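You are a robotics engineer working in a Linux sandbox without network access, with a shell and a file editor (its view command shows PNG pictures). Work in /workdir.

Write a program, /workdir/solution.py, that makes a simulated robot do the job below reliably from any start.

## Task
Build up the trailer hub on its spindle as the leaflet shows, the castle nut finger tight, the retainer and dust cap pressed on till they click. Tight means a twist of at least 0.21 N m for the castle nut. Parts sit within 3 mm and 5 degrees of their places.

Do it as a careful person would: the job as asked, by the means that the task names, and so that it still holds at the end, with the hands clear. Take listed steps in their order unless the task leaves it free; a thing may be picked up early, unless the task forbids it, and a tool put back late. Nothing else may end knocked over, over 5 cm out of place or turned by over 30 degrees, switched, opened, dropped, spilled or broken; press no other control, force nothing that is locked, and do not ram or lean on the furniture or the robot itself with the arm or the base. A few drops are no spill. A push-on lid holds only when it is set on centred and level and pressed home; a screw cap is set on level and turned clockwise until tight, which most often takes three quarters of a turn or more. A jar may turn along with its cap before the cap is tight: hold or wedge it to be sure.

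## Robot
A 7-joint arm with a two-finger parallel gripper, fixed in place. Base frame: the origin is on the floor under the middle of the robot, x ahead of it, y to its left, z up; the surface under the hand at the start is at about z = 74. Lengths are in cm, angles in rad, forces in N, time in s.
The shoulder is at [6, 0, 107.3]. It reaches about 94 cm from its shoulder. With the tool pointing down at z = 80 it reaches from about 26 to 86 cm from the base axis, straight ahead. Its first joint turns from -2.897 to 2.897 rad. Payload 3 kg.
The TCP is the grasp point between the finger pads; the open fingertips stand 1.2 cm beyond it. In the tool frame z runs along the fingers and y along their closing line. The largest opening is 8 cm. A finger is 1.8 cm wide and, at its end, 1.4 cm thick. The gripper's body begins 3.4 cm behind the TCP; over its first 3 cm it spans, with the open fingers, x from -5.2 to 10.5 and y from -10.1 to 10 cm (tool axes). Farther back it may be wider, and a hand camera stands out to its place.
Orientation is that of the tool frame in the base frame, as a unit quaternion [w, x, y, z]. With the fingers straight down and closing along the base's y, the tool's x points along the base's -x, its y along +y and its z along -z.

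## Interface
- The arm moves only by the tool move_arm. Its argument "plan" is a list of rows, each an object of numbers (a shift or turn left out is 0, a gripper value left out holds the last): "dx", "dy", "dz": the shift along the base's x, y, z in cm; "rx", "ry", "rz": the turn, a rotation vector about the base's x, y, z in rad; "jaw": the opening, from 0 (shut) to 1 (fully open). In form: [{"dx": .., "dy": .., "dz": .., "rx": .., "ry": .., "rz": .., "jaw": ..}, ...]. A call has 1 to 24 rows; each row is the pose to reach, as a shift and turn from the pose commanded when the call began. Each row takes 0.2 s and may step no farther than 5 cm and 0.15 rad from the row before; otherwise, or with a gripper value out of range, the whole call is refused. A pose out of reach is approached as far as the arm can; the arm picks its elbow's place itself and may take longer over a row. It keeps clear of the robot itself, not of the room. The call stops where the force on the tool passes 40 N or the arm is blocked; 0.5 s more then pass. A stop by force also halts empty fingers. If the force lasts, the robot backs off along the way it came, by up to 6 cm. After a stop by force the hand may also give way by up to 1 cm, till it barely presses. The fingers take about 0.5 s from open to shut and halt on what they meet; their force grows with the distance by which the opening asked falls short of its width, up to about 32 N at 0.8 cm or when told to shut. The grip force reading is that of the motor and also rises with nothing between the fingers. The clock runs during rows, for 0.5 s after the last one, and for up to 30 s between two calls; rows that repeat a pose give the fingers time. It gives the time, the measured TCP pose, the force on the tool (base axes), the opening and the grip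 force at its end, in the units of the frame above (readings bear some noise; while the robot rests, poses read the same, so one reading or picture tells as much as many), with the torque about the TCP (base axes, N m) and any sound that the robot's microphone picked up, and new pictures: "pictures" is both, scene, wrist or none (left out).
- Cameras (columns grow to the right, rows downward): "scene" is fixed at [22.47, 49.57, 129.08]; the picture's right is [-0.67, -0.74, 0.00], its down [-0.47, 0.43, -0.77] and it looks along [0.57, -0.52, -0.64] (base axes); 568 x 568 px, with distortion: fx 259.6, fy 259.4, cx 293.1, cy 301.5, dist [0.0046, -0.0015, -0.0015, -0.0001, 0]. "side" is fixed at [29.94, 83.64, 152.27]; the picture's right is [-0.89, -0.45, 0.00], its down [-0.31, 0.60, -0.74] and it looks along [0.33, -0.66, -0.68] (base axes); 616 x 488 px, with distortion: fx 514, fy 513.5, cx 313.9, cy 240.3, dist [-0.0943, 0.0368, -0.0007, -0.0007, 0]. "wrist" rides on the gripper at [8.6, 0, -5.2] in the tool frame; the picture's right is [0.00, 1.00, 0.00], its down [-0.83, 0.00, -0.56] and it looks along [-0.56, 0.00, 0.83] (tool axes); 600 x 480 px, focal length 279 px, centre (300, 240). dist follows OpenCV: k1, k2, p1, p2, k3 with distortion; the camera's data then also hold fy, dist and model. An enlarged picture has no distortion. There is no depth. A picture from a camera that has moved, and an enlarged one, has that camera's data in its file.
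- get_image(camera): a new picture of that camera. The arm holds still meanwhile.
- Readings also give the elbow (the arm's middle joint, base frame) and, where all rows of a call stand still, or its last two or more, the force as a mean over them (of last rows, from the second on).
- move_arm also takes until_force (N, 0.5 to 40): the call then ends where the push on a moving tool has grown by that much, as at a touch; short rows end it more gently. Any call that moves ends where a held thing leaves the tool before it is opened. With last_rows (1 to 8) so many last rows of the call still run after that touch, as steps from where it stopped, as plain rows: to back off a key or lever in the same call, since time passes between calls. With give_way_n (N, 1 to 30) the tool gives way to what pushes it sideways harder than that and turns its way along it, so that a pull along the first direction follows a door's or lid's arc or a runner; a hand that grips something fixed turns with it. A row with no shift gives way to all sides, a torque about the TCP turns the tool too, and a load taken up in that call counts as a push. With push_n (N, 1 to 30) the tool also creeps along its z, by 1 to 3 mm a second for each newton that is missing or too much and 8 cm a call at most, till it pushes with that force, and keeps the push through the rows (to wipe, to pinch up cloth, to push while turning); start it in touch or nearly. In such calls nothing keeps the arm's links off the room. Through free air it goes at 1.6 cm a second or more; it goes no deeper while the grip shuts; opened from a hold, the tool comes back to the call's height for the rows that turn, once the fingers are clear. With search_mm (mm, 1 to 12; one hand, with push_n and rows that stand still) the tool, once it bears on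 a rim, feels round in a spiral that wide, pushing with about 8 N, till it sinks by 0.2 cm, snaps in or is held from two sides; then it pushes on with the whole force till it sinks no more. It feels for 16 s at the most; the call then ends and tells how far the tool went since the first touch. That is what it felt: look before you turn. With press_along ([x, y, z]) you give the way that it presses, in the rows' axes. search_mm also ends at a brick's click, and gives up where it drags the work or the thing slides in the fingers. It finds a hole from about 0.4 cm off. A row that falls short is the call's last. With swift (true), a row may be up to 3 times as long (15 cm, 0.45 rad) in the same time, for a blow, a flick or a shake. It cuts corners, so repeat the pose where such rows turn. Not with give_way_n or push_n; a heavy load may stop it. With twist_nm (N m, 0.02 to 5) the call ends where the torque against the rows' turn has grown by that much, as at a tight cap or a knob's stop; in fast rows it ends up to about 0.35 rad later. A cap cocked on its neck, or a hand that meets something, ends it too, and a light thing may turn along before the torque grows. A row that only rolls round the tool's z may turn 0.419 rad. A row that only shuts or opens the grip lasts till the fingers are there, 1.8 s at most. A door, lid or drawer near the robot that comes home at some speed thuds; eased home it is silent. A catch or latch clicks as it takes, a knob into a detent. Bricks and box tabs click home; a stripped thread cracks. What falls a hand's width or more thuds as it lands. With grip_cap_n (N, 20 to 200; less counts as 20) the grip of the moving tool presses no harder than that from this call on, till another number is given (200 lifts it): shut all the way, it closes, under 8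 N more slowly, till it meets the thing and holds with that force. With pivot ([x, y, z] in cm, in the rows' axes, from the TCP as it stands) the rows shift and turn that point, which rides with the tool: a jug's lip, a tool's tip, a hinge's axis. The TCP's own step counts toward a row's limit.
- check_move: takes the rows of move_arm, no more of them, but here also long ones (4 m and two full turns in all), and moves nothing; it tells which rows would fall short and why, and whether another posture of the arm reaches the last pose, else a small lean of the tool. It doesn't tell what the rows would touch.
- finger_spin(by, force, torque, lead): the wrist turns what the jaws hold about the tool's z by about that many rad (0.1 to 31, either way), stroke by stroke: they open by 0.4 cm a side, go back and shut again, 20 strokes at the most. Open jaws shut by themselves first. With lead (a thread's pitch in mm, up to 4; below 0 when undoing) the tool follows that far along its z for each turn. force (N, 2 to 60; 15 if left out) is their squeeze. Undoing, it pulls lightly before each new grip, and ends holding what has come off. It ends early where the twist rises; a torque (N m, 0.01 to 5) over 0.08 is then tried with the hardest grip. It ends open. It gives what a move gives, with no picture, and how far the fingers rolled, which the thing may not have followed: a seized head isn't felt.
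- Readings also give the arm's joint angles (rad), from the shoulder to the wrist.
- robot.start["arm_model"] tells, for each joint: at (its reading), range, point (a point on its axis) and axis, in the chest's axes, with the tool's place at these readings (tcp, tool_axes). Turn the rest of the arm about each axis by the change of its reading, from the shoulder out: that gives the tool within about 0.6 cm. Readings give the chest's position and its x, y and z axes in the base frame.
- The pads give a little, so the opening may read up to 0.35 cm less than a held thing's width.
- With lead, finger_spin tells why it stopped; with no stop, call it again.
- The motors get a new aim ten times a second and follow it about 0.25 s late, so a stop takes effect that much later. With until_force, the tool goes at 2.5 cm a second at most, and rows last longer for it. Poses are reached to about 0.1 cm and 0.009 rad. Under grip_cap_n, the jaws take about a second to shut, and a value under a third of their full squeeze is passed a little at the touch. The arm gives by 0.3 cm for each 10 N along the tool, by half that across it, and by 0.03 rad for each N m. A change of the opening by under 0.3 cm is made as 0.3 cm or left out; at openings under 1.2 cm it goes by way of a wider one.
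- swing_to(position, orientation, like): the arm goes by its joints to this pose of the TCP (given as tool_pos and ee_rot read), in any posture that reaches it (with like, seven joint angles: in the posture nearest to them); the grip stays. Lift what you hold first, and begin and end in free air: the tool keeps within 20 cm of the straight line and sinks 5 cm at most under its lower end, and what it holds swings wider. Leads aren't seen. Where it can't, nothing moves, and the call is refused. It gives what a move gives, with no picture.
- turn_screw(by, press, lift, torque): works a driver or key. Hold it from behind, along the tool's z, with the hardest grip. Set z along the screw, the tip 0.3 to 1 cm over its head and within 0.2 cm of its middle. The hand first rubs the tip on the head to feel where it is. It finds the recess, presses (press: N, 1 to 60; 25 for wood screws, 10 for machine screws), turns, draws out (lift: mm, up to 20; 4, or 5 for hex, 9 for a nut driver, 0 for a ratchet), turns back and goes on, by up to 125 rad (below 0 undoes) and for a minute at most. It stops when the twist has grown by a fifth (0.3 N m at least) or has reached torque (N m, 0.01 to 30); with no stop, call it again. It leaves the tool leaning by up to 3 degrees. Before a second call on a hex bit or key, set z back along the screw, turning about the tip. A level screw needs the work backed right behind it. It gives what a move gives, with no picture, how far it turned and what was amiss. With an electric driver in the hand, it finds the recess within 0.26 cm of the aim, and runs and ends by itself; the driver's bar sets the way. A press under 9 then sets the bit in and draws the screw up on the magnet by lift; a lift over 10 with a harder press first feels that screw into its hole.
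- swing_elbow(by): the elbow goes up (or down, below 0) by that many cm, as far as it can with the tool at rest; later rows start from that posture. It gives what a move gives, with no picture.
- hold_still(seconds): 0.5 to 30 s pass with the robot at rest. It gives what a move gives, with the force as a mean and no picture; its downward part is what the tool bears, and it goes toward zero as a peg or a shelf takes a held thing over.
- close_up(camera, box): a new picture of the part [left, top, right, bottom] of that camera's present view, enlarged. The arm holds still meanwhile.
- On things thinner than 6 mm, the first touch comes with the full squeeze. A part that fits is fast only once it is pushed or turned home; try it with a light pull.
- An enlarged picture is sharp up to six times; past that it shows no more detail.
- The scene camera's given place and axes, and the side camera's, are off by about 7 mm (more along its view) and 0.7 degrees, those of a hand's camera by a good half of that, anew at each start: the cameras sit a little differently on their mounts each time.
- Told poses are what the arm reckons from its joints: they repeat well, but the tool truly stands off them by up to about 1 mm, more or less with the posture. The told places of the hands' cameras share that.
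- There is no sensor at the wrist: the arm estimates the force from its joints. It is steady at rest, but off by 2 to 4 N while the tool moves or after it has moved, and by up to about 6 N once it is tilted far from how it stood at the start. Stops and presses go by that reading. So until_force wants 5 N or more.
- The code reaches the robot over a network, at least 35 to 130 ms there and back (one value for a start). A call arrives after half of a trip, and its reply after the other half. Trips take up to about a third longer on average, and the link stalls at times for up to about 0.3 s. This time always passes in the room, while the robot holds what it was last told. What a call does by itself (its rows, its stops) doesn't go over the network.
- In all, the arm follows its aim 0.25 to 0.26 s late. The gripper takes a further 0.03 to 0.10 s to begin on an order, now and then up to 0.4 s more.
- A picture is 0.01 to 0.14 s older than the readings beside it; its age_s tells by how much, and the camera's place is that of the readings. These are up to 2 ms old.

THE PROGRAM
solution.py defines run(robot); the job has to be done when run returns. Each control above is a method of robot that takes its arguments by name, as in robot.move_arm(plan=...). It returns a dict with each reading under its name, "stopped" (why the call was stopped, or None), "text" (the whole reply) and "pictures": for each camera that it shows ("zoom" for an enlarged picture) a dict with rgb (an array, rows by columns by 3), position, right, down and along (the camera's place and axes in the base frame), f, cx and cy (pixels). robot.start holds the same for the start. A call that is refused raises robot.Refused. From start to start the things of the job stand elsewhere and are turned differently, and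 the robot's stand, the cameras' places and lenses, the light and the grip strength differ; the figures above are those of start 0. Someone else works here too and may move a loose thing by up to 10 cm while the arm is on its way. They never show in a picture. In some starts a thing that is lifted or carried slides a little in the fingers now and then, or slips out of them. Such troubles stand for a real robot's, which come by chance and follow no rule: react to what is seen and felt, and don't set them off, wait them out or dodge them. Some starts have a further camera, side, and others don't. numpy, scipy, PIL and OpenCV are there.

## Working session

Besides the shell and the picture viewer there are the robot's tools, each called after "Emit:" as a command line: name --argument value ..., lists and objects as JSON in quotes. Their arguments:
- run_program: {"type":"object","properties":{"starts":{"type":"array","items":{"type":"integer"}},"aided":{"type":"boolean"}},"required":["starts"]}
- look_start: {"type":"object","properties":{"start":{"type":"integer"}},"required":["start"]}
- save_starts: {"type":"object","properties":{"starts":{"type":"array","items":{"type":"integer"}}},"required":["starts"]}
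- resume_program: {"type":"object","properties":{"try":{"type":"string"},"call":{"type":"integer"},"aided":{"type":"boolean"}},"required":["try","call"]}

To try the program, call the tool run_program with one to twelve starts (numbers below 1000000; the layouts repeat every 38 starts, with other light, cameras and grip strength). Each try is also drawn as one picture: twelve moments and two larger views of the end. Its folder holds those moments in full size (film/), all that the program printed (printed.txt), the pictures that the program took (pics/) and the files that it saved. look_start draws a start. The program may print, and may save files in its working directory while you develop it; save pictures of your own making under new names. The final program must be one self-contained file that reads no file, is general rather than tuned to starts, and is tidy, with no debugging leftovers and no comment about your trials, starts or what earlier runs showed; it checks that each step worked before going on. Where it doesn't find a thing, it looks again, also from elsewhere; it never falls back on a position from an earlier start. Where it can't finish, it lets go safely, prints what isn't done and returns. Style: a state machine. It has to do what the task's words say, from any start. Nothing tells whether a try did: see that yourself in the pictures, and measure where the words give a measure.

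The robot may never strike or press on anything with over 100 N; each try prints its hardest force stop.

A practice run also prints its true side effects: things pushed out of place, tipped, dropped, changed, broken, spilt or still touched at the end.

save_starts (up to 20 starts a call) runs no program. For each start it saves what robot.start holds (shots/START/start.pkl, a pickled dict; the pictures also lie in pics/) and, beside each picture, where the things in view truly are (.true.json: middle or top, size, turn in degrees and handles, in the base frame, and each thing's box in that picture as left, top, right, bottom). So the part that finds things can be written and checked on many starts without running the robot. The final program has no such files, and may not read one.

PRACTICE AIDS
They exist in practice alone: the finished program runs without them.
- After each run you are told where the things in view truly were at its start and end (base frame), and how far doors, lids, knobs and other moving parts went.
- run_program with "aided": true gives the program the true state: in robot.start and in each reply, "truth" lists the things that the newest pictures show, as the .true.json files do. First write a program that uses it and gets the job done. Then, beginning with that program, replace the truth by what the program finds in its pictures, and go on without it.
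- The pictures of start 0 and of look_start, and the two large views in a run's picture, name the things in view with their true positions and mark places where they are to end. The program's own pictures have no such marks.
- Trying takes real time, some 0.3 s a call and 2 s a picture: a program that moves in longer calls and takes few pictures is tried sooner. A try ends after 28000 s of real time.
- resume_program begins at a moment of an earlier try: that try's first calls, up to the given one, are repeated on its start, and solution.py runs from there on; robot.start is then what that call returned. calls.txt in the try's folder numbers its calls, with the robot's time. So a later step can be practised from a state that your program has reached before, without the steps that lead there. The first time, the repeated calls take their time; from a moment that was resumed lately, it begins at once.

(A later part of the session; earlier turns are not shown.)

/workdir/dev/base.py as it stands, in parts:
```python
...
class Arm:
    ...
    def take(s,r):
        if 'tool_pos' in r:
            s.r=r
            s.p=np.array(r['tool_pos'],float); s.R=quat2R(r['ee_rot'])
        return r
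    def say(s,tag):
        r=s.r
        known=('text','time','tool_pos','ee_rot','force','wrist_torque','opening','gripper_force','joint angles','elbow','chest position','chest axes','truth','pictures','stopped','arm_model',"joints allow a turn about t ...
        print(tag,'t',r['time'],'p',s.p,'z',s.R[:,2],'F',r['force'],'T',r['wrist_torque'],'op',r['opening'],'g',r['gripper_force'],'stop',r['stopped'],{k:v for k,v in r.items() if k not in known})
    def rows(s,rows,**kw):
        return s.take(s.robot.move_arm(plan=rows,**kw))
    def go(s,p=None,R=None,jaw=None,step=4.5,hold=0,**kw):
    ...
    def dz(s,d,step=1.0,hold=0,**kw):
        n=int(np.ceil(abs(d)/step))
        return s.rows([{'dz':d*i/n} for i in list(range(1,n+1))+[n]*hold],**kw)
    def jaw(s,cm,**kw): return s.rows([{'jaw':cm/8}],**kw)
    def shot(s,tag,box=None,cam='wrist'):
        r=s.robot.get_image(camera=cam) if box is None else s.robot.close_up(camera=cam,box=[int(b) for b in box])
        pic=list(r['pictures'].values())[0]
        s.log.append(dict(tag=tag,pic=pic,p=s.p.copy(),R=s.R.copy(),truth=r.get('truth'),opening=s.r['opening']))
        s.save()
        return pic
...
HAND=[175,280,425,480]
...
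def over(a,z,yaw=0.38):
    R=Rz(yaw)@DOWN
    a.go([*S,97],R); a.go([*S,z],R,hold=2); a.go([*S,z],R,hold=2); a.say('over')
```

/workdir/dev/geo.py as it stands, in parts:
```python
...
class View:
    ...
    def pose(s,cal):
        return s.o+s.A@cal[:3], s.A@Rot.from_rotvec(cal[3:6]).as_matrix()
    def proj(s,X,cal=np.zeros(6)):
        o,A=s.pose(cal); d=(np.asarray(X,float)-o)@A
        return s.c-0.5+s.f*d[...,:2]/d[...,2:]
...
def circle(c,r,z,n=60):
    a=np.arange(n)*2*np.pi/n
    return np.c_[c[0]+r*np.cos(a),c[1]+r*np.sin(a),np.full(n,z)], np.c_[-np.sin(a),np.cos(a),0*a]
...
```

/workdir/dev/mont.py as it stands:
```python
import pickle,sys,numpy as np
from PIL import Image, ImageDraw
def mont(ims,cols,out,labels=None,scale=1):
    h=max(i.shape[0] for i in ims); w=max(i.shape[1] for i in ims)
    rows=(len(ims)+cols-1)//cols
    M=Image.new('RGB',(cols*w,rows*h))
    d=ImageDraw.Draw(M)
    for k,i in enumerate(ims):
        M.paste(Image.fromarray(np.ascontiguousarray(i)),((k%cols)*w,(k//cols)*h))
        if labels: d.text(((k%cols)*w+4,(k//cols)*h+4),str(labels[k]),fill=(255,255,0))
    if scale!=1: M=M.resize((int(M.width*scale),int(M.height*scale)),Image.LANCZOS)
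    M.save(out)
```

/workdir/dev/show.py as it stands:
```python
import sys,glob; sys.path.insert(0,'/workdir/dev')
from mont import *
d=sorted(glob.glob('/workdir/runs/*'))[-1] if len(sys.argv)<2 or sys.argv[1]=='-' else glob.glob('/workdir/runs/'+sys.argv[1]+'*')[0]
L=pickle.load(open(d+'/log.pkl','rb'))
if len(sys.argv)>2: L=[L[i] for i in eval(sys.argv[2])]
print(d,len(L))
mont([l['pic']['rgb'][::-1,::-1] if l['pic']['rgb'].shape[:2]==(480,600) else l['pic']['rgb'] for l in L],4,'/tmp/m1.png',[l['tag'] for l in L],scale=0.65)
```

Emit:
resume_program --try "runs/009_start0" --call 146 --aided true

```text
start 0: the program ran to its end; ended at 353 s after 35 calls; force stops 0; side effects: none; picture: runs/010_start0/film.png
truly, at the start (base frame, cm): grease seal middle [65.9, 40.1, 74.4], turned -76.0 degrees; taper bearing middle [54.8, 38.3, 74.7], turned -135.0 degrees; wheel hub middle [78.3, 21.4, 78.0], turned 174.0 degrees; taper bearing middle [53.0, 20.4, 74.8], turned 64.0 degrees; spindle washer middle [68.8, 8.2, 75.7], turned 73.0 degrees; castle nut middle [72.2, 47.2, 74.9], turned 79.0 degrees; nut retainer middle [51.6, 10.5, 74.5], turned 12.0 degrees; dust cap middle [79.3, 34.3, 75.6], turned 13.0 degrees
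truly, at the end (base frame, cm): wheel hub middle [68.0, 25.0, 82.4], turned -147.0 degrees; taper bearing middle [68.0, 25.0, 85.0], turned 65.0 degrees; spindle washer middle [68.0, 25.0, 85.9], turned 112.0 degrees; castle nut middle [68.0, 25.0, 86.9], turned -81.0 degrees; nut retainer middle [68.0, 25.0, 88.0], turned 22.0 degrees; dust cap middle [68.2, 25.1, 87.9], turned -5.0 degrees; washer rest middle [68.8, 8.2, 74.8], turned -17.0 degrees; leaflet middle [100.6, 30.0, 87.3], turned -90.0 degrees
on the tool changed by as much as was asked; the commanded pose now lies on the row's line, as far along as the tool got"}
down t 326.4 p [61.93 41.95 76.52] z [-0.002 -0.001 -1.   ] F [1.3, 0.3, 0.6] T [-0.03, -0.11, 0.12] op 6.99 g 0.0 stop None {}
shut t 327.9 p [61.92 41.95 76.51] z [-0.002 -0.001 -1.   ] F [1.0, 0.1, 0.3] T [0.0, -0.12, 0.1] op 4.62 g 32.3 stop None {'mean force': [1.09, 0.13, 0.41]}
lift t 330.5 p [62.01 41.99 97.02] z [ 0.  0. -1.] F [-0.1, 0.2, -1.4] T [-0.03, 0.16, -0.03] op 4.62 g 31.8 stop None {}
over t 334.6 p [68.05 25.08 91.97] z [-0.002 -0.002 -1.   ] F [0.0, 0.1, -0.4] T [0.01, 0.06, 0.12] op 4.62 g 31.8 stop None {'mean force': [0.05, 0.01, -0.45]}
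lowered t 338.9 p [68.07 25.04 88.88] z [-0.002 -0.002 -1.   ] F [0.0, -1.2, 2.2] T [0.22, 0.0, 0.07] op 4.62 g 32.0 stop stopped in row 19: the force on the tool changed by as much as was asked; the commanded pose now lies on the row's line, as far along as the tool got {'stopped in row 19': "the force on the tool changed by as much as was asked; the commanded pose now lies on the row's line, as far along as the tool got"}
[{'name': 'dust cap', 'centre': [68.3, 25.1, 88.0], 'size': [5.2, 5.2, 3.3], 'yaw': -5.0, 'tilt': 0, 'foot_top_z': [86.4, 89.7]}]
push8 t 341.2 p [68.07 25.05 88.87] z [ 0.004  0.001 -1.   ] F [-0.5, -2.7, 6.9] T [0.28, -0.05, 0.06] op 4.62 g 31.8 stop None {'mean force': [-0.87, -2.48, 6.8]}
push14 t 343.4 p [68.04 25.04 88.79] z [ 0.006 -0.001 -1.   ] F [-4.5, -3.7, 14.0] T [0.2, 0.01, 0.2] op 4.62 g 31.6 stop None {'mean force': [-3.97, -3.58, 12.96]}
push20 t 345.6 p [67.99 25.   88.68] z [ 0.007 -0.003 -1.   ] F [-7.1, -5.2, 18.7] T [0.12, 0.22, 0.21] op 4.63 g 32.2 stop None {'mean force': [-7.71, -5.17, 18.46]}
push26 t 347.7 p [68.02 25.   88.66] z [ 0.011 -0.002 -1.   ] F [-7.4, -4.6, 24.8] T [0.12, 0.23, 0.25] op 4.63 g 32.1 stop None {'mean force': [-8.79, -5.24, 24.64]}
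push30 t 349.9 p [68.06 25.   88.64] z [ 0.012  0.    -1.   ] F [-8.3, -6.8, 30.2] T [0.15, 0.23, 0.13] op 4.63 g 31.9 stop None {'mean force': [-9.68, -6.31, 29.31]}
[{'name': 'dust cap', 'centre': [68.3, 25.1, 87.9], 'size': [5.2, 5.2, 3.3], 'yaw': -5.0, 'tilt': 5, 'foot_top_z': [85.9, 89.8]}]
open t 352.4 p [68.04 25.01 88.65] z [ 0.015 -0.001 -1.   ] F [1.4, -0.1, 1.1] T [0.15, 0.06, 0.11] op 7.04 g 0.0 stop None {'mean force': [1.13, -0.29, 1.07]}
[{'name': 'dust cap', 'centre': [68.2, 25.1, 87.9], 'size': [5.2, 5.2, 3.3], 'yaw': -5.0, 'tilt': 5, 'foot_top_z': [85.9, 89.8]}]
```

```bash
cd /workdir; python3 dev/show.py; grep -v '^    ' $(ls -d runs/* | tail -1)/printed.txt | cut -c1-260| head -6
```

```text
/workdir/runs/010_start0 5
down t 307.9 p [79.26 34.33 76.91] z [ 0.229 -0.078 -0.97 ] F [3.3, 2.1, 3.0] T [-0.31, 0.31, 0.31] op 7.0 g 0.2 stop None {}
shut t 309.3 p [79.29 34.33 76.91] z [ 0.233 -0.078 -0.969] F [5.2, 2.3, 2.3] T [-0.31, 0.45, 0.44] op 4.59 g 31.5 stop None {'mean force': [4.17, 1.93, 3.07]}
set t 317.2 p [62.05 42.04 76.89] z [ 0.238 -0.074 -0.969] F [-0.1, -0.6, 1.0] T [0.13, 0.13, 0.21] op 4.59 g 32.4 stop stopped in row 9: the force on the tool changed by as much as was asked; the commanded pose now lies on the row's line, as far along as the 
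down t 326.4 p [61.93 41.95 76.52] z [-0.002 -0.001 -1.   ] F [1.3, 0.3, 0.6] T [-0.03, -0.11, 0.12] op 6.99 g 0.0 stop None {}
shut t 327.9 p [61.92 41.95 76.51] z [-0.002 -0.001 -1.   ] F [1.0, 0.1, 0.3] T [0.0, -0.12, 0.1] op 4.62 g 32.3 stop None {'mean force': [1.09, 0.13, 0.41]}
lift t 330.5 p [62.01 41.99 97.02] z [ 0.  0. -1.] F [-0.1, 0.2, -1.4] T [-0.03, 0.16, -0.03] op 4.62 g 31.8 stop None {}
```

View /tmp/m1.png

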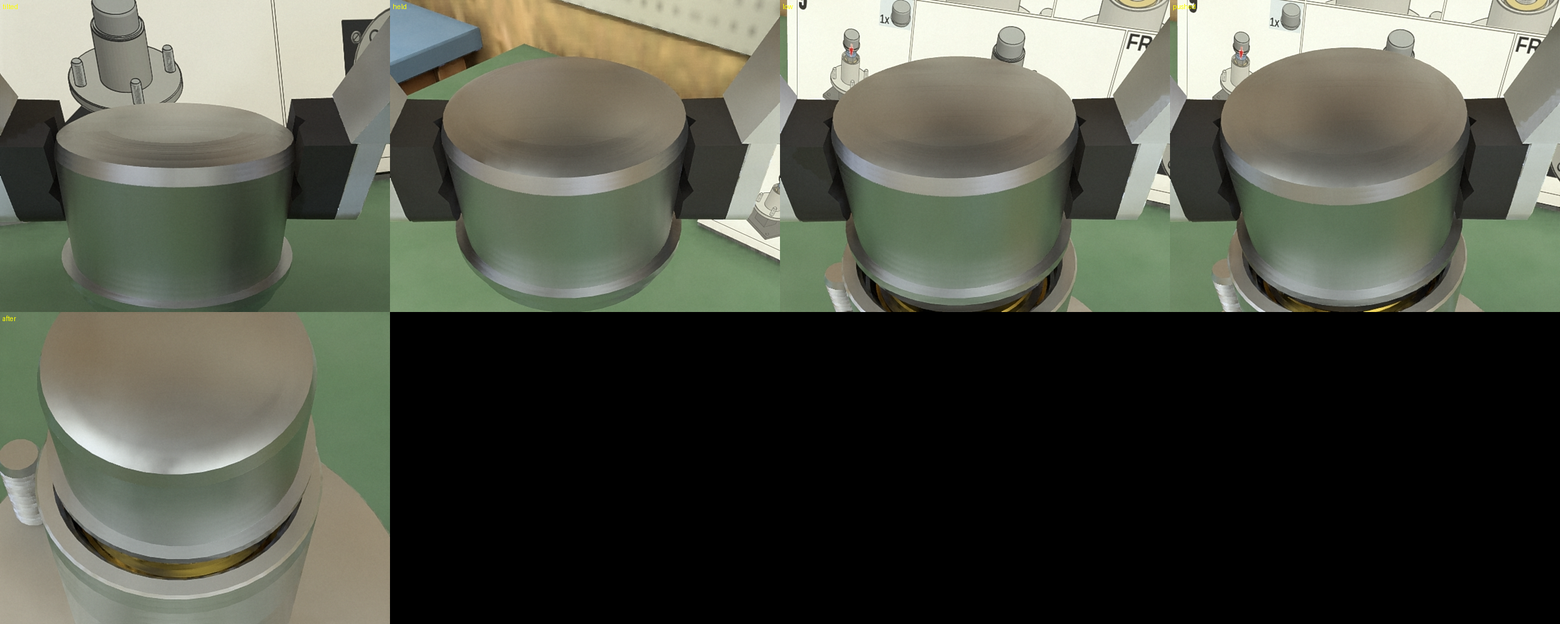

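```bash
cd /workdir; grep -n '330\.[56]' runs/010_start0/calls.txt; cat dev/base.py > solution.py; cat >> solution.py <<'EOF'
def tr(a,n): print([t for t in a.log[-1]['truth'] if n in t['name']])
def run(robot):
    global S
    a=Arm(robot); a.take(robot.hold_still(seconds=0.5))
    S=S-[0.23,0.07]
    over(a,92)
    a.dz(-4.5,step=0.2,until_force=6); a.say('lowered'); a.shot('low',HAND); tr(a,'cap')
    for f in (8,14,20,26,30):
        a.rows([{}]*8,push_n=f,give_way_n=3); a.say('push%d'%f)
    a.shot('pushed',HAND); tr(a,'cap')
    a.jaw(7); a.say('open'); a.go([*S,95]); a.shot('after',[225,190,375,310]); tr(a,'cap')
EOF
```

```text
166:166 330.5 s move_arm
167:167 330.6 s close_up
```

Emit:
resume_program --try "runs/010_start0" --call 167 --aided true

```text
start 0: the program ran to its end; ended at 354 s after 15 calls; force stops 0; side effects: none; picture: runs/011_start0/film.png
truly, at the start (base frame, cm): grease seal middle [65.9, 40.1, 74.4], turned -76.0 degrees; taper bearing middle [54.8, 38.3, 74.7], turned -135.0 degrees; wheel hub middle [78.3, 21.4, 78.0], turned 174.0 degrees; taper bearing middle [53.0, 20.4, 74.8], turned 64.0 degrees; spindle washer middle [68.8, 8.2, 75.7], turned 73.0 degrees; castle nut middle [72.2, 47.2, 74.9], turned 79.0 degrees; nut retainer middle [51.6, 10.5, 74.5], turned 12.0 degrees; dust cap middle [79.3, 34.3, 75.6], turned 13.0 degrees
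truly, at the end (base frame, cm): wheel hub middle [68.0, 25.0, 82.4], turned -147.0 degrees; taper bearing middle [68.0, 25.0, 85.0], turned 65.0 degrees; spindle washer middle [68.0, 25.0, 85.9], turned 112.0 degrees; castle nut middle [68.0, 25.0, 86.9], turned -81.0 degrees; nut retainer middle [68.0, 25.0, 88.0], turned 22.0 degrees; dust cap middle [68.0, 25.0, 87.4], turned -5.0 degrees; washer rest middle [68.8, 8.2, 74.8], turned -17.0 degrees; leaflet middle [100.6, 30.0, 87.3], turned -90.0 degrees
over t 335.9 p [67.85 25.05 92.05] z [ 0.002  0.002 -1.   ] F [0.9, -1.0, -0.7] T [0.02, 0.03, -0.1] op 4.62 g 31.3 stop None {'mean force': [0.81, -0.95, -0.71]}
lowered t 340.4 p [67.82 24.97 88.62] z [ 0.002  0.    -1.   ] F [-0.3, -0.8, 0.9] T [-0.01, -0.01, 0.1] op 4.62 g 32.0 stop stopped in row 20: the force on the tool changed by as much as was asked; the commanded pose now lies on the row's line, as far along as the tool got {'stopped in row 20': "the force on the tool changed by as much as was asked; the commanded pose now lies on the row's line, as far along as the tool got"}
[{'name': 'dust cap', 'centre': [68.0, 25.0, 87.7], 'size': [5.2, 5.2, 3.3], 'yaw': -5.0, 'tilt': 0, 'foot_top_z': [86.1, 89.4]}]
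push8 t 342.7 p [67.83 24.97 88.39] z [ 0.004  0.001 -1.   ] F [-0.9, -1.6, 6.5] T [-0.09, -0.01, 0.03] op 4.62 g 31.2 stop None {'mean force': [-1.6, -1.79, 6.49]}
push14 t 344.9 p [67.84 24.97 88.38] z [ 0.006  0.001 -1.   ] F [-2.5, -1.5, 14.5] T [-0.07, -0.01, 0.07] op 4.62 g 32.0 stop None {'mean force': [-2.69, -1.51, 13.05]}
push20 t 347.1 p [67.78 24.95 88.26] z [ 0.008  0.002 -1.   ] F [-2.6, -1.2, 18.8] T [0.04, -0.09, 0.07] op 4.62 g 31.6 stop None {'mean force': [-3.1, -1.5, 18.06], 'heard': 'snap'}
push26 t 349.3 p [67.78 24.95 88.25] z [ 0.013  0.005 -1.   ] F [-2.0, -1.9, 26.7] T [0.03, -0.07, 0.11] op 4.63 g 31.9 stop None {'mean force': [-2.24, -1.68, 24.87]}
push30 t 351.5 p [67.78 24.95 88.24] z [ 0.016  0.003 -1.   ] F [-1.1, -0.6, 29.7] T [0.0, -0.09, 0.11] op 4.63 g 32.4 stop None {'mean force': [-1.86, -1.37, 29.12]}
[{'name': 'dust cap', 'centre': [68.0, 25.0, 87.4], 'size': [5.2, 5.2, 3.3], 'yaw': -5.0, 'tilt': 0, 'foot_top_z': [85.8, 89.1]}]
open t 353.0 p [67.85 25.01 88.13] z [ 0.016  0.003 -1.   ] F [0.0, 0.8, 0.7] T [-0.01, -0.02, 0.19] op 7.03 g 0.0 stop None {'mean force': [-0.22, 0.29, 0.94]}
[{'name': 'dust cap', 'centre': [68.0, 25.0, 87.4], 'size': [5.2, 5.2, 3.3], 'yaw': -5.0, 'tilt': 0, 'foot_top_z': [85.8, 89.1]}]
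```

```bash
cd /workdir; cat > /tmp/a.py <<'EOF'
import sys,json; sys.path.insert(0,'dev')
from geo import *
np.set_printoptions(precision=2,suppress=True,linewidth=170)
out={}
for s in range(20):
    st=pickle.load(open(f'shots/{s}/start.pkl','rb')); v=View(st['pictures']['wrist'])
    rgb=v.rgb.astype(np.float32); lg=np.log(cv2.GaussianBlur(rgb,(0,0),0.7)+8)
    m=(lg[...,1]-lg[...,0]>0.08)&(lg[...,1]-lg[...,2]>0.08); ref=np.median(lg[m],0)
    rel=lg-ref; F=np.dstack([rel[...,0]-rel[...,1],rel[...,2]-rel[...,1],rel[...,1]])
    print(s,np.exp(ref)-8,round(m.mean(),2),np.percentile(F[m],[2,98],axis=0).T.ravel(), 'noise',np.std((rgb-cv2.GaussianBlur(rgb,(0,0),2))[m][:,1]).round(1))
    for t in json.load(open(f'shots/{s}/pics/000_wrist.true.json'))['things']:
        n=t['name']+str(t['tilt']); b=t['box']
        if b[3]>335 or b[0]<5 or b[2]>595: continue
        u0=np.array([(b[0]+b[2])/2,(b[1]+b[3])/2]); c=np.array(t['centre'])
        sh=u0-v.proj(c) if 'hub' not in n else 0
        r={'grease seal0':1.95,'taper bearing0':1.6,'taper bearing180':1.75,'wheel hub0':5.5,'spindle washer0':1.45,'castle nut0':1.1,'nut retainer0':1.1,'dust cap0':1.2}.get(n)
        if r is None: continue
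        uv=v.proj(circle(c,r,t['foot_top_z'][1] if 'hub' not in n else 76,30)[0])+sh
        out.setdefault(n,[]).append(np.median(F[uv[:,1].round().astype(int),uv[:,0].round().astype(int)],0))
for n,a in out.items(): a=np.array(a); print(n,len(a),'min',a.min(0),'med',np.median(a,0),'max',a.max(0))
EOF
python3 /tmp/a.py
```

```text
0 [112.8  138.62 101.58] 0.71 [-0.02  0.03 -0.02  0.03 -0.17  0.05] noise 3.0
1 [101.5  118.76  88.76] 0.73 [-0.02  0.03 -0.03  0.03 -0.22  0.08] noise 2.9
2 [110.49 135.46  99.65] 0.54 [-0.02  0.04 -0.02  0.03 -0.23  0.09] noise 3.4
3 [ 94.18 115.54  84.56] 0.66 [-0.02  0.04 -0.02  0.04 -0.3   0.14] noise 2.6
4 [110.26 134.36 101.96] 0.5 [-0.02  0.04 -0.02  0.03 -0.3   0.04] noise 4.0
5 [113.42 130.7   90.76] 0.64 [-0.02  0.02 -0.02  0.02 -0.24  0.11] noise 1.7
6 [121.32 149.79 117.14] 0.68 [-0.02  0.03 -0.02  0.03 -0.29  0.07] noise 3.7Traceback (most recent call last):
  File "/tmp/a.py", line 12, in <module>
    n=t['name']+str(t['tilt']); b=t['box']
                                  ~^^^^^^^
KeyError: 'box'
```

```bash
cd /workdir; sed -i "s/b=t\['box'\]/b=t.get('box',[0,0,0,0])/" /tmp/a.py; python3 /tmp/a.py | tail -21
```

```text
7 [112.63 128.39  91.06] 0.53 [-0.02  0.03 -0.02  0.02 -0.2   0.04] noise 2.1
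8 [104.6  119.94  85.86] 0.65 [-0.02  0.03 -0.03  0.03 -0.21  0.07] noise 2.5
9 [117.39 138.21  99.63] 0.71 [-0.02  0.03 -0.02  0.02 -0.23  0.09] noise 2.9
10 [104.68 128.6   95.31] 0.51 [-0.02  0.05 -0.02  0.04 -0.35  0.04] noise 4.0
11 [ 85.9  104.04  80.92] 0.71 [-0.02  0.02 -0.02  0.03 -0.24  0.06] noise 2.5
12 [132.71 154.6  117.52] 0.66 [-0.02  0.02 -0.02  0.02 -0.21  0.08] noise 2.4
13 [ 94.78 118.45  89.66] 0.63 [-0.02  0.04 -0.02  0.03 -0.24  0.09] noise 2.9
14 [105.36 127.09  95.78] 0.7 [-0.02  0.03 -0.02  0.03 -0.22  0.09] noise 3.2
15 [ 99.04 114.45  84.01] 0.56 [-0.02  0.03 -0.02  0.03 -0.24  0.07] noise 1.7
16 [ 89.41 108.05  81.43] 0.69 [-0.02  0.03 -0.03  0.03 -0.21  0.11] noise 2.6
17 [ 99.4  115.98  83.29] 0.5 [-0.02  0.03 -0.03  0.03 -0.22  0.1 ] noise 2.5
18 [102.7  122.17  92.42] 0.7 [-0.02  0.03 -0.02  0.03 -0.21  0.09] noise 2.1
19 [106.73 130.93  98.68] 0.64 [-0.02  0.04 -0.02  0.03 -0.21  0.05] noise 3.1
grease seal0 17 min [ 0.52 -0.   -0.51] med [ 0.76  0.01 -0.44] max [ 0.96  0.02 -0.31]
taper bearing0 18 min [ 0.2   0.02 -0.34] med [ 0.28  0.07 -0.22] max [ 0.34  0.13 -0.1 ]
taper bearing180 19 min [ 0.2   0.05 -0.37] med [ 0.25  0.11 -0.17] max [0.28 0.21 0.06]
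spindle washer0 18 min [ 0.38 -0.68 -0.39] med [ 0.43 -0.6  -0.2 ] max [ 0.45 -0.46  0.06]
castle nut0 15 min [ 0.05  0.06 -0.95] med [ 0.09  0.09 -0.86] max [ 0.14  0.17 -0.68]
nut retainer0 18 min [-0.32  0.68 -0.29] med [-0.28  0.74 -0.25] max [-0.21  0.77 -0.1 ]
dust cap0 15 min [ 0.18  0.14 -0.1 ] med [ 0.25  0.16 -0.02] max [0.27 0.25 0.44]
wheel hub0 5 min [ 0.19  0.2  -0.01] med [0.2  0.2  0.03] max [0.21 0.23 0.11]
```

```bash
mkdir -p /workdir/src; cd /workdir/src; cat > a_vision.py <<'EOF'
"""Builds up the trailer hub on its spindle in the leaflet's order.

The hand camera is calibrated on the spindle. Each part is then found on the bench, gripped,
measured in the fingers, fitted, and measured once more in its place. Lengths are in cm.
"""
from dataclasses import dataclass, field
from itertools import product

import cv2
import numpy as np
from scipy.spatial.transform import Rotation

UP = np.array([0.0, 0.0, 1.0])
DOWN = np.diag([-1.0, 1.0, -1.0])       # the tool's axes with the fingers straight down
FLIP = np.diag([1.0, -1.0, -1.0])


def turn(vector):
    return Rotation.from_rotvec(vector).as_matrix()


def unit(vector):
    return vector / np.maximum(np.linalg.norm(vector, axis=-1, keepdims=True), 1e-9)


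def heading(angle):
    return np.array([np.cos(angle), np.sin(angle), 0.0])


def wrap(angle, period=2 * np.pi):
    return (angle + period / 2) % period - period / 2


def ramp(x, low, high):
    return np.clip((x - low) / (high - low), 0, 1)


def span(reach, step):
    count = int(np.ceil(reach / step))
    return np.arange(-count, count + 1) * step


# ---------------------------------------------------------------- shapes

def ring(radius, z, x=0.0, y=0.0, count=64):
    """Points and tangents along a level circle."""
    a = (np.arange(count) + 0.5) * 2 * np.pi / count
    return (np.c_[x + radius * np.cos(a), y + radius * np.sin(a), np.full(count, z)],
            np.c_[-np.sin(a), np.cos(a), np.zeros(count)])


def line(start, end, count):
    start, end = np.array(start, float), np.array(end, float)
    share = (np.arange(count)[:, None] + 0.5) / count
    return start + share * (end - start), np.tile(unit(end - start), (count, 1))


def outline(corners, z, count):
    return [line([*a, z], [*b, z], count) for a, b in zip(corners, np.roll(corners, -1, 0))]


def lathe(*profile):
    """The inside test of a solid of revolution with this (radius, z) profile."""
    cell = 0.025
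    grid = np.zeros((600, 300), np.uint8)
    cv2.fillPoly(grid, [np.round(np.array(profile) / cell).astype(np.int32) + [0, 4]], 1)
    grid = cv2.erode(grid, np.ones((5, 5), np.uint8)) > 0

    def inside(p):
        row = np.clip(p[..., 2] / cell + 4.5, 0, 599).astype(int)
        return grid[row, np.minimum(np.hypot(p[..., 0], p[..., 1]) / cell + 0.5, 299).astype(int)]
    return inside


class Shape:
    """Edges that show in a picture, and the solid that hides some of them."""

    def __init__(self, edges, inside, radius, height, period=0.0):
        self.points, self.tangents = (np.vstack(column) for column in zip(*edges))
        self.inside, self.radius, self.height = inside, radius, height
        self.period = period            # of its turn about the axis; 0 for a round thing


def round_shape(rings, profile):
    radius, height = np.max(profile, axis=0)
    return Shape([ring(*r) for r in rings], lathe(*profile), radius, height)


def nut_shape():
    normals = np.array([heading(k * np.pi / 3)[:2] for k in range(6)])
    corners = np.array([1.674 * heading((k + 0.5) * np.pi / 3)[:2] for k in range(6)])
    edges = outline(corners, 0.0, 14) + outline(corners, 1.4, 8)
    edges += [line([*c, 0], [*c, 1.4], 10) for c in corners]
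    for n in normals:
        t = 0.33 * np.array([-n[1], n[0]])
        edges += [line([*(1.33 * n - t), 1.8], [*(1.33 * n + t), 1.8], 5)]

    def inside(p):
        out, z = (p[..., :2] @ normals.T).max(-1), p[..., 2]
        square = (p[..., :2] ** 2).sum(-1)
        body = (out < 1.41) & (square > 1.0) & (z > 0.04) & (z < 1.36)
        return body | (out > 1.1) & (out < 1.31) & (square - out ** 2 < 0.1) & (z > 1.3) & (z < 1.76)
    return Shape(edges, inside, 1.674, 1.8, np.pi / 3)


def spindle_shape(with_plate):
    shaft = lathe((0, 3.8), (1.6, 3.8), (1.6, 4.5), (1.25, 4.7), (1.25, 11.3), (0.95, 11.7),
                  (0.95, 12.93), (0.78, 13.11), (0, 13.11))
    edges = [ring(0.777, 13.11), ring(0.943, 12.935), ring(1.25, 11.31), ring(1.6, 4.5)]
    edges += [ring(0.5, 0.81, x, y, 20) for x, y in product((-3.6, 3.6), (-5.6, 5.6))]
    if with_plate:
        edges += outline(np.array([(5, 7), (-5, 7), (-5, -7), (5, -7)]), 0.5, 40)

    def inside(p):
        return shaft(p) | (np.abs(p[..., :2]).max(-1) < 2.5) & (p[..., 2] < 3.8)
    return Shape(edges, inside, 8.6, 13.11, np.pi)


SPINDLE, SPINDLE_AND_PLATE = spindle_shape(False), spindle_shape(True)
SEAL = round_shape([(2.29, 0.87), (1.63, 0.85), (2.29, 0.08), (1.63, 0.12)],
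                   [(1.63, 0), (2.3, 0), (2.3, 0.9), (1.63, 0.9)])
NARROW_END_UP = round_shape([(1.88, 1.4), (1.76, 1.5), (1.42, 1.5), (1.27, 1.35), (2.18, 0.08)],
                            [(1.28, 0), (2.2, 0), (2.2, 0.2), (1.88, 1.4), (1.76, 1.5), (1.42, 1.5), (1.28, 1.35)])
WIDE_END_UP = round_shape([(2.19, 1.4), (2.09, 1.5), (1.42, 1.5), (1.27, 1.35), (1.88, 0.15)],
                          [(1.28, 0), (1.88, 0), (2.2, 1.3), (2.2, 1.4), (2.09, 1.5), (1.42, 1.5), (1.28, 1.35)])
HUB = round_shape([(2.85, 7.92), (2.78, 8.0), (2.48, 8.0), (2.39, 7.88), (6.19, 1.96)],
                  [(2.4, 0), (3.0, 0), (3.0, 1.2), (6.2, 1.2), (6.2, 2.0), (2.85, 2.0), (2.85, 8.0), (2.4, 8.0)])
WASHER = round_shape([(1.89, 0.25), (1.04, 0.3), (0.97, 0.22), (1.88, 0.03)],
                     [(0.98, 0), (1.9, 0), (1.9, 0.3), (0.98, 0.3)])
NUT = nut_shape()
RETAINER = round_shape([(1.64, 0.98), (0.59, 0.98), (1.64, 0.04)],
                       [(0.6, 0), (1.65, 0), (1.65, 1.0), (0.6, 1.0)])
CAP = round_shape([(2.22, 3.3), (2.35, 3.06), (2.58, 0.95), (2.58, 0.62)],
                  [(0, 0), (2.35, 0), (2.35, 0.6), (2.6, 0.6), (2.6, 0.95), (2.35, 1.0), (2.35, 3.06),
                   (2.22, 3.3), (0, 3.3)])


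@dataclass
class Pose:
    """Where a shape stands: the middle of its foot, its axes, and how well the picture agreed."""
    foot: np.ndarray
    axes: np.ndarray = field(default_factory=lambda: np.eye(3))
    match: float = 0.0

    @property
    def tilt(self):
        return np.arccos(np.clip(self.axes[2, 2], -1, 1))

    @property
    def yaw(self):
        return np.arctan2(self.axes[1, 0], self.axes[0, 0])

    def place(self, points):
        return self.foot + points @ self.axes.T

    def local(self, points):
        return (points - self.foot) @ np.linalg.inv(self.axes).T


# ---------------------------------------------------------------- pictures

class View:
    """One picture of the hand camera. mount is the camera's shift and turn off its told place."""

    def __init__(self, picture, mount):
        self.rgb, self.f, self.mount = picture["rgb"], picture["f"], mount
        self.centre = np.array([picture["cx"], picture["cy"]]) - 0.5
        u, _, vt = np.linalg.svd(np.array([picture["right"], picture["down"], picture["along"]], float).T)
        self.told = np.array(picture["position"], float), u @ vt
        self.size = np.array(self.rgb.shape[1::-1])
        self.tone = cv2.GaussianBlur(np.sqrt(self.rgb.astype(np.float32) / 255), (0, 0), 1.1)

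    def camera(self, mount=None):
        mount = self.mount if mount is None else mount
        origin, axes = self.told
        return origin + axes @ mount[:3], axes @ turn(mount[3:])

    def project(self, points, mount=None):
        origin, axes = self.camera(mount)
        p = (points - origin) @ axes
        return self.centre + self.f * p[..., :2] / np.maximum(p[..., 2:], 1e-3)

    def scale(self, point):
        """Pixels per cm at that point."""
        origin, axes = self.camera()
        return self.f / max((point - origin) @ axes[:, 2], 1.0)

    def holds(self, pixels, border=3):
        return ((pixels > border) & (pixels < self.size - 1 - border)).all(-1)

    def visible(self, shape, pose, hiders=()):
        """Points and tangents of the shape's edges that this camera can see."""
        points = pose.place(shape.points)
        steps = np.r_[np.arange(0.1, 3, 0.08), np.arange(3, 15, 0.2)]
        rays = points[:, None] + steps[:, None] * unit(self.camera()[0] - points)[:, None]
        seen = self.holds(self.project(points))
        for inside, where in [(shape.inside, pose), *hiders]:
            seen &= ~inside(where.local(rays)).any(1)
        return shape.points[seen], shape.tangents[seen]

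    def normals(self, pose, points, tangents):
        pixels = self.project(pose.place(points))
        along = unit(self.project(pose.place(points + 0.01 * tangents)) - pixels)
        return pixels, along[:, ::-1] * [1, -1]

    def edges(self, pixels, normals, reach):
        """For each pixel the offset along its normal to a nearby edge, and whether there is one."""
        offsets = span(reach + 1, 0.5)
        profile = 0
        for side in (-1.5, 0, 1.5):
            at = pixels[:, None] + side * normals[:, None, ::-1] * [1, -1] + offsets[:, None] * normals[:, None]
            profile = profile + cv2.remap(self.tone, at.astype(np.float32), None, cv2.INTER_LINEAR,
                                          borderMode=cv2.BORDER_REPLICATE) / 3
        slope = np.linalg.norm(profile[:, 2:] - profile[:, :-2], axis=2)
        before, here, after, offsets = slope[:, :-2], slope[:, 1:-1], slope[:, 2:], offsets[2:-2]
        peaks = (here >= before) & (here >= after) & (here > 0.006)
        score = peaks * np.sqrt(here) * np.exp(-(offsets / reach) ** 2)
        best = np.arange(len(pixels)), score.argmax(1)
        bend = np.minimum(before[best] - 2 * here[best] + after[best], -1e-6)
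        return offsets[best[1]] + 0.25 * (before[best] - after[best]) / bend, peaks[best]

    def edge_maps(self, blur):
        """How clearly an edge runs through each pixel, for each of 12 directions of its normal."""
        tone = cv2.GaussianBlur(self.tone, (0, 0), blur)
        gx, gy = (cv2.Sobel(tone, cv2.CV_32F, *order, scale=blur / 8) for order in ((1, 0), (0, 1)))
        xx, yy, xy = (gx * gx).sum(2), (gy * gy).sum(2), (gx * gy).sum(2)
        maps = []
        for a in np.arange(12) * np.pi / 12:
            across = np.maximum(xx * np.cos(a) ** 2 + yy * np.sin(a) ** 2 + xy * np.sin(2 * a), 0)
            edge = np.maximum(np.sqrt(across) - 2 * np.sqrt(np.maximum(xx + yy - across, 0)), 0)
            maps.append(edge / (edge + 0.02))
        return np.array(maps, np.float32)

    def colours(self):
        """How much each pixel looks like each material, judged against the bench's own green."""
        log = np.log(cv2.GaussianBlur(self.rgb.astype(np.float32), (0, 0), 0.7) + 8)
        bench = log[..., 1] - log[..., ::2].max(-1) > 0.06
        log = log - np.median(log[bench] if bench.any() else log[0], axis=0)
        red, blue, light = log[..., 0] - log[..., 1], log[..., 2] - log[..., 1], log[..., 1]
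        dark = ramp(-light, 0.45, 0.7) * ramp(-red, -0.35, -0.25)
        green = ramp(-np.hypot(red, blue), -0.13, -0.06)
        return {"green": green * (1 - dark), "dark": dark, "other": 1 - green,
                "red": ramp(red, 0.33, 0.5) * ramp(blue, -0.2, -0.1),
                "blue": ramp(blue - red, 0.3, 0.7),
                "brass": ramp(-blue, 0.3, 0.45) * ramp(red, 0.15, 0.3),
                "wood": ramp(red - blue, 0.2, 0.35) * ramp(red, 0.15, 0.3),
                "steel": ramp(red, 0.07, 0.14) * ramp(-red, -0.45, -0.35) * ramp(blue, -0.05, 0.05) * (1 - dark),
                "paper": ramp(light, 0.05, 0.25) * (1 - green)}

    def sample(self, image, points):
        """The image's values at a grid of points in the room."""
        return cv2.remap(image.astype(np.float32), self.project(points).astype(np.float32), None, cv2.INTER_LINEAR)


def search(view, shape, pose, shifts, turns=((0, 0, 0),), hiders=(), blur=2.0):
    """Of all these shifts and turns of the pose, the one whose edges the picture shows best."""
    maps, best = view.edge_maps(blur), Pose(pose.foot, pose.axes, -1.0)
    middle = shape.height / 2 * UP
    for rotation in turns:
        axes = turn(rotation) @ pose.axes
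        trial = Pose(pose.place(middle) - axes @ middle, axes)
        points, tangents = view.visible(shape, trial, hiders)
        if len(points) < 20:
            continue
        normals = view.normals(trial, points, tangents)[1]
        bins = np.round(np.arctan2(normals[:, 1], normals[:, 0]) * 12 / np.pi).astype(int) % 12
        pixels = np.clip(view.project(trial.place(points) + shifts[:, None]) + 0.5, 0, view.size - 1).astype(int)
        scores = maps[bins, pixels[..., 1], pixels[..., 0]].mean(1)
        if scores.max() > best.match:
            best = Pose(trial.foot + shifts[scores.argmax()], axes, scores.max())
    return best


def refine(views, shape, pose, freedom, hiders=(), reaches=(6, 4, 3, 2.5, 2, 2), mount=None):
    """Fits the pose to the edges in the views. freedom has one row for each way the pose may move:
    a shift and a turn of the expected size. With mount given, that is fitted too, in place."""
    freedom, middle = np.array(freedom, float), shape.height / 2 * UP
    count = len(freedom)
    x = np.zeros(count) if mount is None else np.r_[np.zeros(count), mount / MOUNT_SPREAD]

    def pose_at(x):
        move = x[:count] @ freedom
        axes = turn(move[3:]) @ pose.axes
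        return Pose(pose.place(middle) + move[:3] - axes @ middle, axes)

    def misfit(x):
        trial, trial_mount = pose_at(x), None if mount is None else x[count:] * MOUNT_SPREAD
        return np.concatenate([((view.project(trial.place(points), trial_mount) - target) * normals).sum(1)
                               for view, points, target, normals in found])

    for reach in reaches:
        found, total = [], 0
        for view in views:
            points, tangents = view.visible(shape, pose_at(x), hiders)
            total += len(points)
            if len(points):
                pixels, normals = view.normals(pose_at(x), points, tangents)
                offsets, ok = view.edges(pixels, normals, reach)
                found.append((view, points[ok], (pixels + offsets[:, None] * normals)[ok], normals[ok]))
        if sum(len(entry[1]) for entry in found) < 15:
            return Pose(pose.foot, pose.axes)
        for _ in range(3):
            error = misfit(x)
            slopes = np.array([misfit(x + 1e-3 * step) - error for step in np.eye(len(x))]).T / 1e-3
            weighted = slopes.T * (0.5 / (1 + (error / (0.35 * reach)) ** 2))
            x = x - np.linalg.solve(weighted @ slopes + np.eye(len(x)), weighted @ error + x)
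        if mount is not None:
            mount[:] = x[count:] * MOUNT_SPREAD
    result = pose_at(x)
    result.match = (np.abs(misfit(x)) < 1.2).sum() / max(total, 40)
    return result


MOUNT_SPREAD = np.array([0.4, 0.4, 0.4, 0.007, 0.007, 0.007])


def freedom(x=0.0, y=0.0, z=0.0, rx=0.0, ry=0.0, rz=0.0, axes=np.eye(3)):
    """Rows for refine: the expected shifts along and turns about the given axes."""
    rows = np.diag([x, y, z, rx, ry, rz]) @ np.kron(np.eye(2), axes.T)
    return rows[np.abs(rows).sum(1) > 0]


def lattice(*lines):
    """All sums of one vector out of each (direction, reach, step) line."""
    points = np.zeros((1, 3))
    for direction, reach, step in lines:
        points = (points[:, None] + span(reach, step)[:, None] * np.array(direction, float)).reshape(-1, 3)
    return points


def level_grid(reach, step):
    return lattice(((1, 0, 0), reach, step), ((0, 1, 0), reach, step))


# Each look is a list of bands round a thing's axis: material, height, inner and outer radius, weight.
LOOKS = {
    "spindle": [("dark", 0.8, 2.0, 4.8, 1.0), ("green", 0.8, 9.0, 10.0, 0.3), ("dark", 0.8, 9.0, 10.0, -0.5)],
    "seal": [("red", 0.7, 1.7, 2.2, 1.0), ("red", 0.5, 0, 0.8, -0.5), ("green", 0.4, 3.2, 3.8, 0.5)],
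    "bearing": [("other", 1.5, 1.45, 1.95, 1.0), ("other", 1.5, 0, 0.9, -0.6), ("red", 1.2, 1.4, 2.2, -1.0),
                ("green", 0.7, 3.2, 3.8, 0.5)],
    "hub": [("steel", 2.0, 3.0, 5.8, 1.0), ("green", 1.5, 7.2, 8.2, 0.5)],
    "washer": [("brass", 1.5, 1.1, 1.7, 1.0), ("green", 0.5, 5.5, 6.5, 0.5)],
    "nut": [("dark", 0.9, 0, 1.5, 1.0), ("green", 0.9, 2.8, 3.4, 0.5)],
    "retainer": [("blue", 0.7, 0.7, 1.55, 1.0), ("green", 0.5, 2.5, 3.1, 0.5)],
    "cap": [("steel", 3.3, 0, 1.9, 1.0), ("green", 2.5, 3.9, 4.6, 0.5)],
}
CELL = 0.25
FINGER_ROW = 335                         # the open fingers cover the wide picture below this row


def bench_grid(view, z, reach=55.0):
    """A level grid under the camera, and which of its points show above the fingers."""
    origin, axes = view.camera()
    middle = origin + axes[:, 2] * (z - origin[2]) / axes[2, 2]
    side = span(reach, CELL)
    grid = np.stack(np.broadcast_arrays(middle[0] + side[:, None], middle[1] + side, z), -1)
    pixels = view.project(grid)
    return grid, view.holds(pixels) & (pixels[..., 1] < FINGER_ROW)


def spot_things(view, bench):
    """For each look, the places on the bench that resemble it in a wide picture, as (score, foot)."""
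    colours = view.colours()
    grid, seen = bench_grid(view, bench)
    places = {}
    for name, bands in LOOKS.items():
        score = -sum(weight for *_, weight in bands[1:] if weight > 0)
        for material, z, inner, outer, weight in bands:
            radius = np.hypot(*np.meshgrid(span(outer, CELL), span(outer, CELL)))
            band = ((radius >= inner) & (radius <= outer)).astype(np.float32)
            score = score + weight * cv2.filter2D(view.sample(colours[material], grid + z * UP), -1, band / band.sum())
        score = (score * seen).astype(np.float32)
        peaks = (score > 0.3) & (score == cv2.dilate(score, np.ones((25, 25), np.uint8)))
        places[name] = sorted(zip(score[peaks], grid[peaks]), key=lambda place: -place[0])
    return places
EOF
cd /workdir; cat > dev/t_spot.py <<'EOF'
import sys,json,pickle,time; sys.path.insert(0,'src')
from a_vision import *
np.set_printoptions(precision=2,suppress=True,linewidth=170)
N={'grease seal':'seal','taper bearing':'bearing','wheel hub':'hub','spindle washer':'washer','castle nut':'nut','nut retainer':'retainer','dust cap':'cap'}
for s in range(20):
    st=pickle.load(open(f'shots/{s}/start.pkl','rb')); v=View(st['pictures']['wrist'],np.zeros(6))
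    T={}
    for c in st['pictures']:
        for t in json.load(open(f'shots/{s}/pics/000_{c}.true.json'))['things']:
            if t['name'] in N: T[tuple(t['centre'])]=N[t['name']]
    t0=time.time(); P=spot_things(v,74.0)
    o=[]
    for n,pl in P.items():
        for sc,f in pl:
            d,c=min((np.hypot(*(f[:2]-c[:2])),c) for c in T)
            o.append(f"{n[:4]}:{sc:.2f}"+(f"({d:.1f})" if d<2.5 and T[c]==n else f"[!{T[c][:4] if d<4 else f[:2].round(0)}]"))
    miss=[T[c] for c in T if not any(np.hypot(*(f[:2]-c[:2]))<2.5 for sc,f in P[T[c]]) and v.project(np.array(c))[1]<325]
    print(s,' '.join(o),'MISS',miss)
    sp=search(v,SPINDLE_AND_PLATE,Pose(P['spindle'][0][1]),level_grid(2.5,0.25),[(0,0,a) for a in np.arange(0,np.pi,0.06)],blur=1.2)
    sp=refine([v],SPINDLE_AND_PLATE,sp,freedom(1,1,1,0,0,0.1),reaches=(3,2,2))
    print('    spindle',sp.foot,round(wrap(sp.yaw,np.pi),2),round(sp.match,2),'r',np.hypot(sp.foot[0]-6,sp.foot[1]).round(1),'near',sorted((round(float(np.hypot(*(sp.foot[:2]-c[:2]))),1),T[c]) for c in T)[:3],round(time.time()-t0,1))
EOF
python3 dev/t_spot.py
```

```text
0 spin:0.80[![70. 26.]] seal:0.97(1.1) bear:0.94(0.9) bear:0.91(0.8) bear:0.38[!reta] hub:0.77(1.2) wash:0.90(1.1) nut:0.99(1.0) nut:0.66[![70. 20.]] nut:0.66[![68. 31.]] nut:0.56[!bear] nut:0.51[!bear] nut:0.50[![67. 25.]] nut:0.50[![67. 26.]] nut:0.50[![67. 26.]] nut:0.50[![67. 26.]] nut:0.50[![67. 25.]] nut:0.50[![67. 26.]] nut:0.50[![67. 26.]] nut:0.50[![67. 26.]] reta:1.00(0.5) cap:0.81(1.4) cap:0.72[!hub] cap:0.66[![ 85. -22.]] cap:0.64[![78. 26.]] cap:0.63[!bear] cap:0.63[![85. 24.]] cap:0.62[![84. 50.]] cap:0.59[![79. 30.]] cap:0.48[!bear] MISS []
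    spindle [67.34 25.44 75.08] 0.01 0.87 r 66.4 near [(11.7, 'hub'), (14.7, 'seal'), (14.9, 'cap')] 2.2
1 spin:0.84[![64. 20.]] spin:0.69[![ 79. -12.]] spin:0.65[![79. 41.]] seal:0.97(0.1) bear:0.86(0.3) bear:0.56(0.7) bear:0.37[!reta] bear:0.32[!cap] hub:0.76(0.3) wash:0.96(0.4) nut:0.98(0.5) nut:0.78[![76. -9.]] nut:0.77[![75. 38.]] nut:0.66[![62. 25.]] nut:0.66[![63. 15.]] nut:0.62[!bear] nut:0.56[!bear] nut:0.31[!reta] reta:0.94(0.3) cap:1.00(0.5) cap:0.77[![76. 21.]] cap:0.72[![73. 11.]] cap:0.65[!bear] cap:0.57[![ 74. -14.]] cap:0.56[![73. 44.]] cap:0.55[![ 79. -18.]] cap:0.55[![79. 47.]] cap:0.46[!bear] MISS []
    spindle [62.84 19.98 74.05] 0.0 0.91 r 60.3 near [(13.8, 'hub'), (14.5, 'bearing'), (15.0, 'cap')] 1.8
2 spin:0.87[![70. 30.]] spin:0.48[![85. 53.]] spin:0.46[![ 85. -12.]] seal:1.00(0.8) bear:0.82(0.8) bear:0.78(0.7) bear:0.37[!reta] hub:0.86(0.7) hub:0.48[![ 23. -11.]] hub:0.47[![23. 42.]] hub:0.47[![23. 36.]] hub:0.47[![23. 54.]] wash:0.94(1.0) nut:0.79[![84. -9.]] nut:0.66[![70. 24.]] nut:0.65[![68. 35.]] nut:0.63(1.0) nut:0.59[!bear] nut:0.57[![83. 55.]] nut:0.49[!bear] reta:0.85(0.8) cap:1.00(0.8) cap:0.75[![79. 32.]] cap:0.74[![71. 45.]] cap:0.70[![ 82. -16.]] cap:0.68[![25.  7.]] cap:0.67[![25. -5.]] cap:0.67[![ 25. -13.]] cap:0.67[![81. 58.]] cap:0.67[![25. 44.]] cap:0.67[![25. 52.]] cap:0.67[![25. 25.]] cap:0.67[![25. 33.]] cap:0.67[![25. 56.]] cap:0.67[![25. 38.]] cap:0.67[![25. 21.]] cap:0.63[!bear] cap:0.50[!bear] MISS []
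    spindle [68.31 29.51 74.25] 0.01 0.9 r 68.9 near [(13.5, 'seal'), (14.6, 'cap'), (18.1, 'nut')] 1.9
3 spin:0.83[![58. 45.]] spin:0.41[![73. 16.]] spin:0.37[![73. 70.]] seal:1.00(0.1) bear:0.97(0.1) bear:0.86(0.4) bear:0.38[!reta] bear:0.34[![73. 21.]] bear:0.30[![62. 45.]] hub:0.84(0.4) hub:0.64[![66. 74.]] hub:0.58[![72. 81.]] hub:0.48[![26. 15.]] nut:0.77[![72. 18.]] nut:0.69[![63. 42.]] nut:0.66[![60. 47.]] nut:0.66[![55. 49.]] nut:0.57[!bear] nut:0.57[!bear] nut:0.50[![72. 68.]] nut:0.50[![72. 68.]] nut:0.50[![72. 69.]] nut:0.50[![72. 69.]] nut:0.50[![72. 69.]] nut:0.50[![72. 69.]] nut:0.50[![72. 70.]] nut:0.50[![72. 70.]] nut:0.50[![72. 70.]] nut:0.50[![72. 70.]] nut:0.50[![72. 71.]] nut:0.50[![72. 71.]] nut:0.50[![72. 71.]] nut:0.50[![72. 71.]] nut:0.50[![72. 72.]] nut:0.50[![72. 68.]] nut:0.50[![72. 69.]] nut:0.50[![72. 69.]] nut:0.50[![72. 69.]] nut:0.50[![72. 69.]] nut:0.50[![72. 70.]] nut:0.50[![72. 70.]] nut:0.50[![72. 70.]] nut:0.50[![72. 70.]] nut:0.50[![72. 71.]] nut:0.50[![72. 71.]] nut:0.50[![72. 71.]] nut:0.50[![72. 71.]] nut:0.50[![72. 72.]] nut:0.50[![72. 72.]] nut:0.50[![72. 68.]] nut:0.50[![72. 69.]] nut:0.50[![72. 69.]] nut:0.50[![72. 69.]] nut:0.50[![72. 69.]] nut:0.50[![72. 70.]] nut:0.50[![72. 70.]] nut:0.50[![72. 70.]] nut:0.50[![72. 70.]] nut:0.50[![72. 71.]] nut:0.50[![72. 71.]] nut:0.50[![72. 71.]] nut:0.50[![72. 71.]] nut:0.50[![72. 72.]] nut:0.50[![72. 72.]] nut:0.50[![72. 72.]] nut:0.50[![73. 68.]] nut:0.50[![73. 69.]] nut:0.50[![73. 69.]] nut:0.50[![73. 69.]] nut:0.50[![73. 69.]] nut:0.50[![73. 70.]] nut:0.50[![73. 70.]] nut:0.50[![73. 70.]] nut:0.50[![73. 70.]] nut:0.50[![73. 71.]] nut:0.50[![73. 71.]] nut:0.50[![73. 71.]] nut:0.50[![73. 71.]] nut:0.50[![73. 72.]] nut:0.50[![73. 72.]] nut:0.50[![73. 72.]] nut:0.50[![73. 68.]] nut:0.50[![73.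 69.]] nut:0.50[![73. 69.]] nut:0.50[![73. 69.]] nut:0.50[![73. 69.]] nut:0.50[![73. 70.]] nut:0.50[![73. 70.]] nut:0.50[![73. 70.]] nut:0.50[![73. 70.]] nut:0.50[![73. 71.]] nut:0.50[![73. 71.]] nut:0.50[![73. 71.]] nut:0.50[![73. 71.]] nut:0.50[![73. 72.]] nut:0.50[![73. 72.]] nut:0.50[![73. 72.]] nut:0.50[![73. 72.]] nut:0.50[![73. 69.]] nut:0.50[![73. 69.]] nut:0.50[![73. 69.]] nut:0.50[![73. 69.]] nut:0.50[![73. 70.]] nut:0.50[![73. 70.]] nut:0.50[![73. 70.]] nut:0.50[![73. 70.]] nut:0.50[![73. 71.]] nut:0.50[![73. 71.]] nut:0.50[![73. 71.]] nut:0.50[![73. 71.]] nut:0.50[![73. 72.]] nut:0.50[![73. 72.]] nut:0.50[![73. 72.]] nut:0.50[![73. 72.]] nut:0.32[!reta] reta:0.99(0.3) cap:0.93(0.5) cap:0.82[![70. 46.]] cap:0.81[![60. 72.]] cap:0.80[![46. 73.]] cap:0.75[![40. 63.]] cap:0.71[![70. 62.]] cap:0.69[![28. 16.]] cap:0.69[![38.  6.]] cap:0.69[![24. 21.]] cap:0.68[![69. 82.]] cap:0.67[![66. 78.]] cap:0.67[!bear] cap:0.57[![70. 13.]] cap:0.50[!bear] MISS []
    spindle [58.04 44.59 74.79] 0.79 0.91 r 68.5 near [(12.5, 'retainer'), (14.0, 'bearing'), (15.3, 'cap')] 1.5
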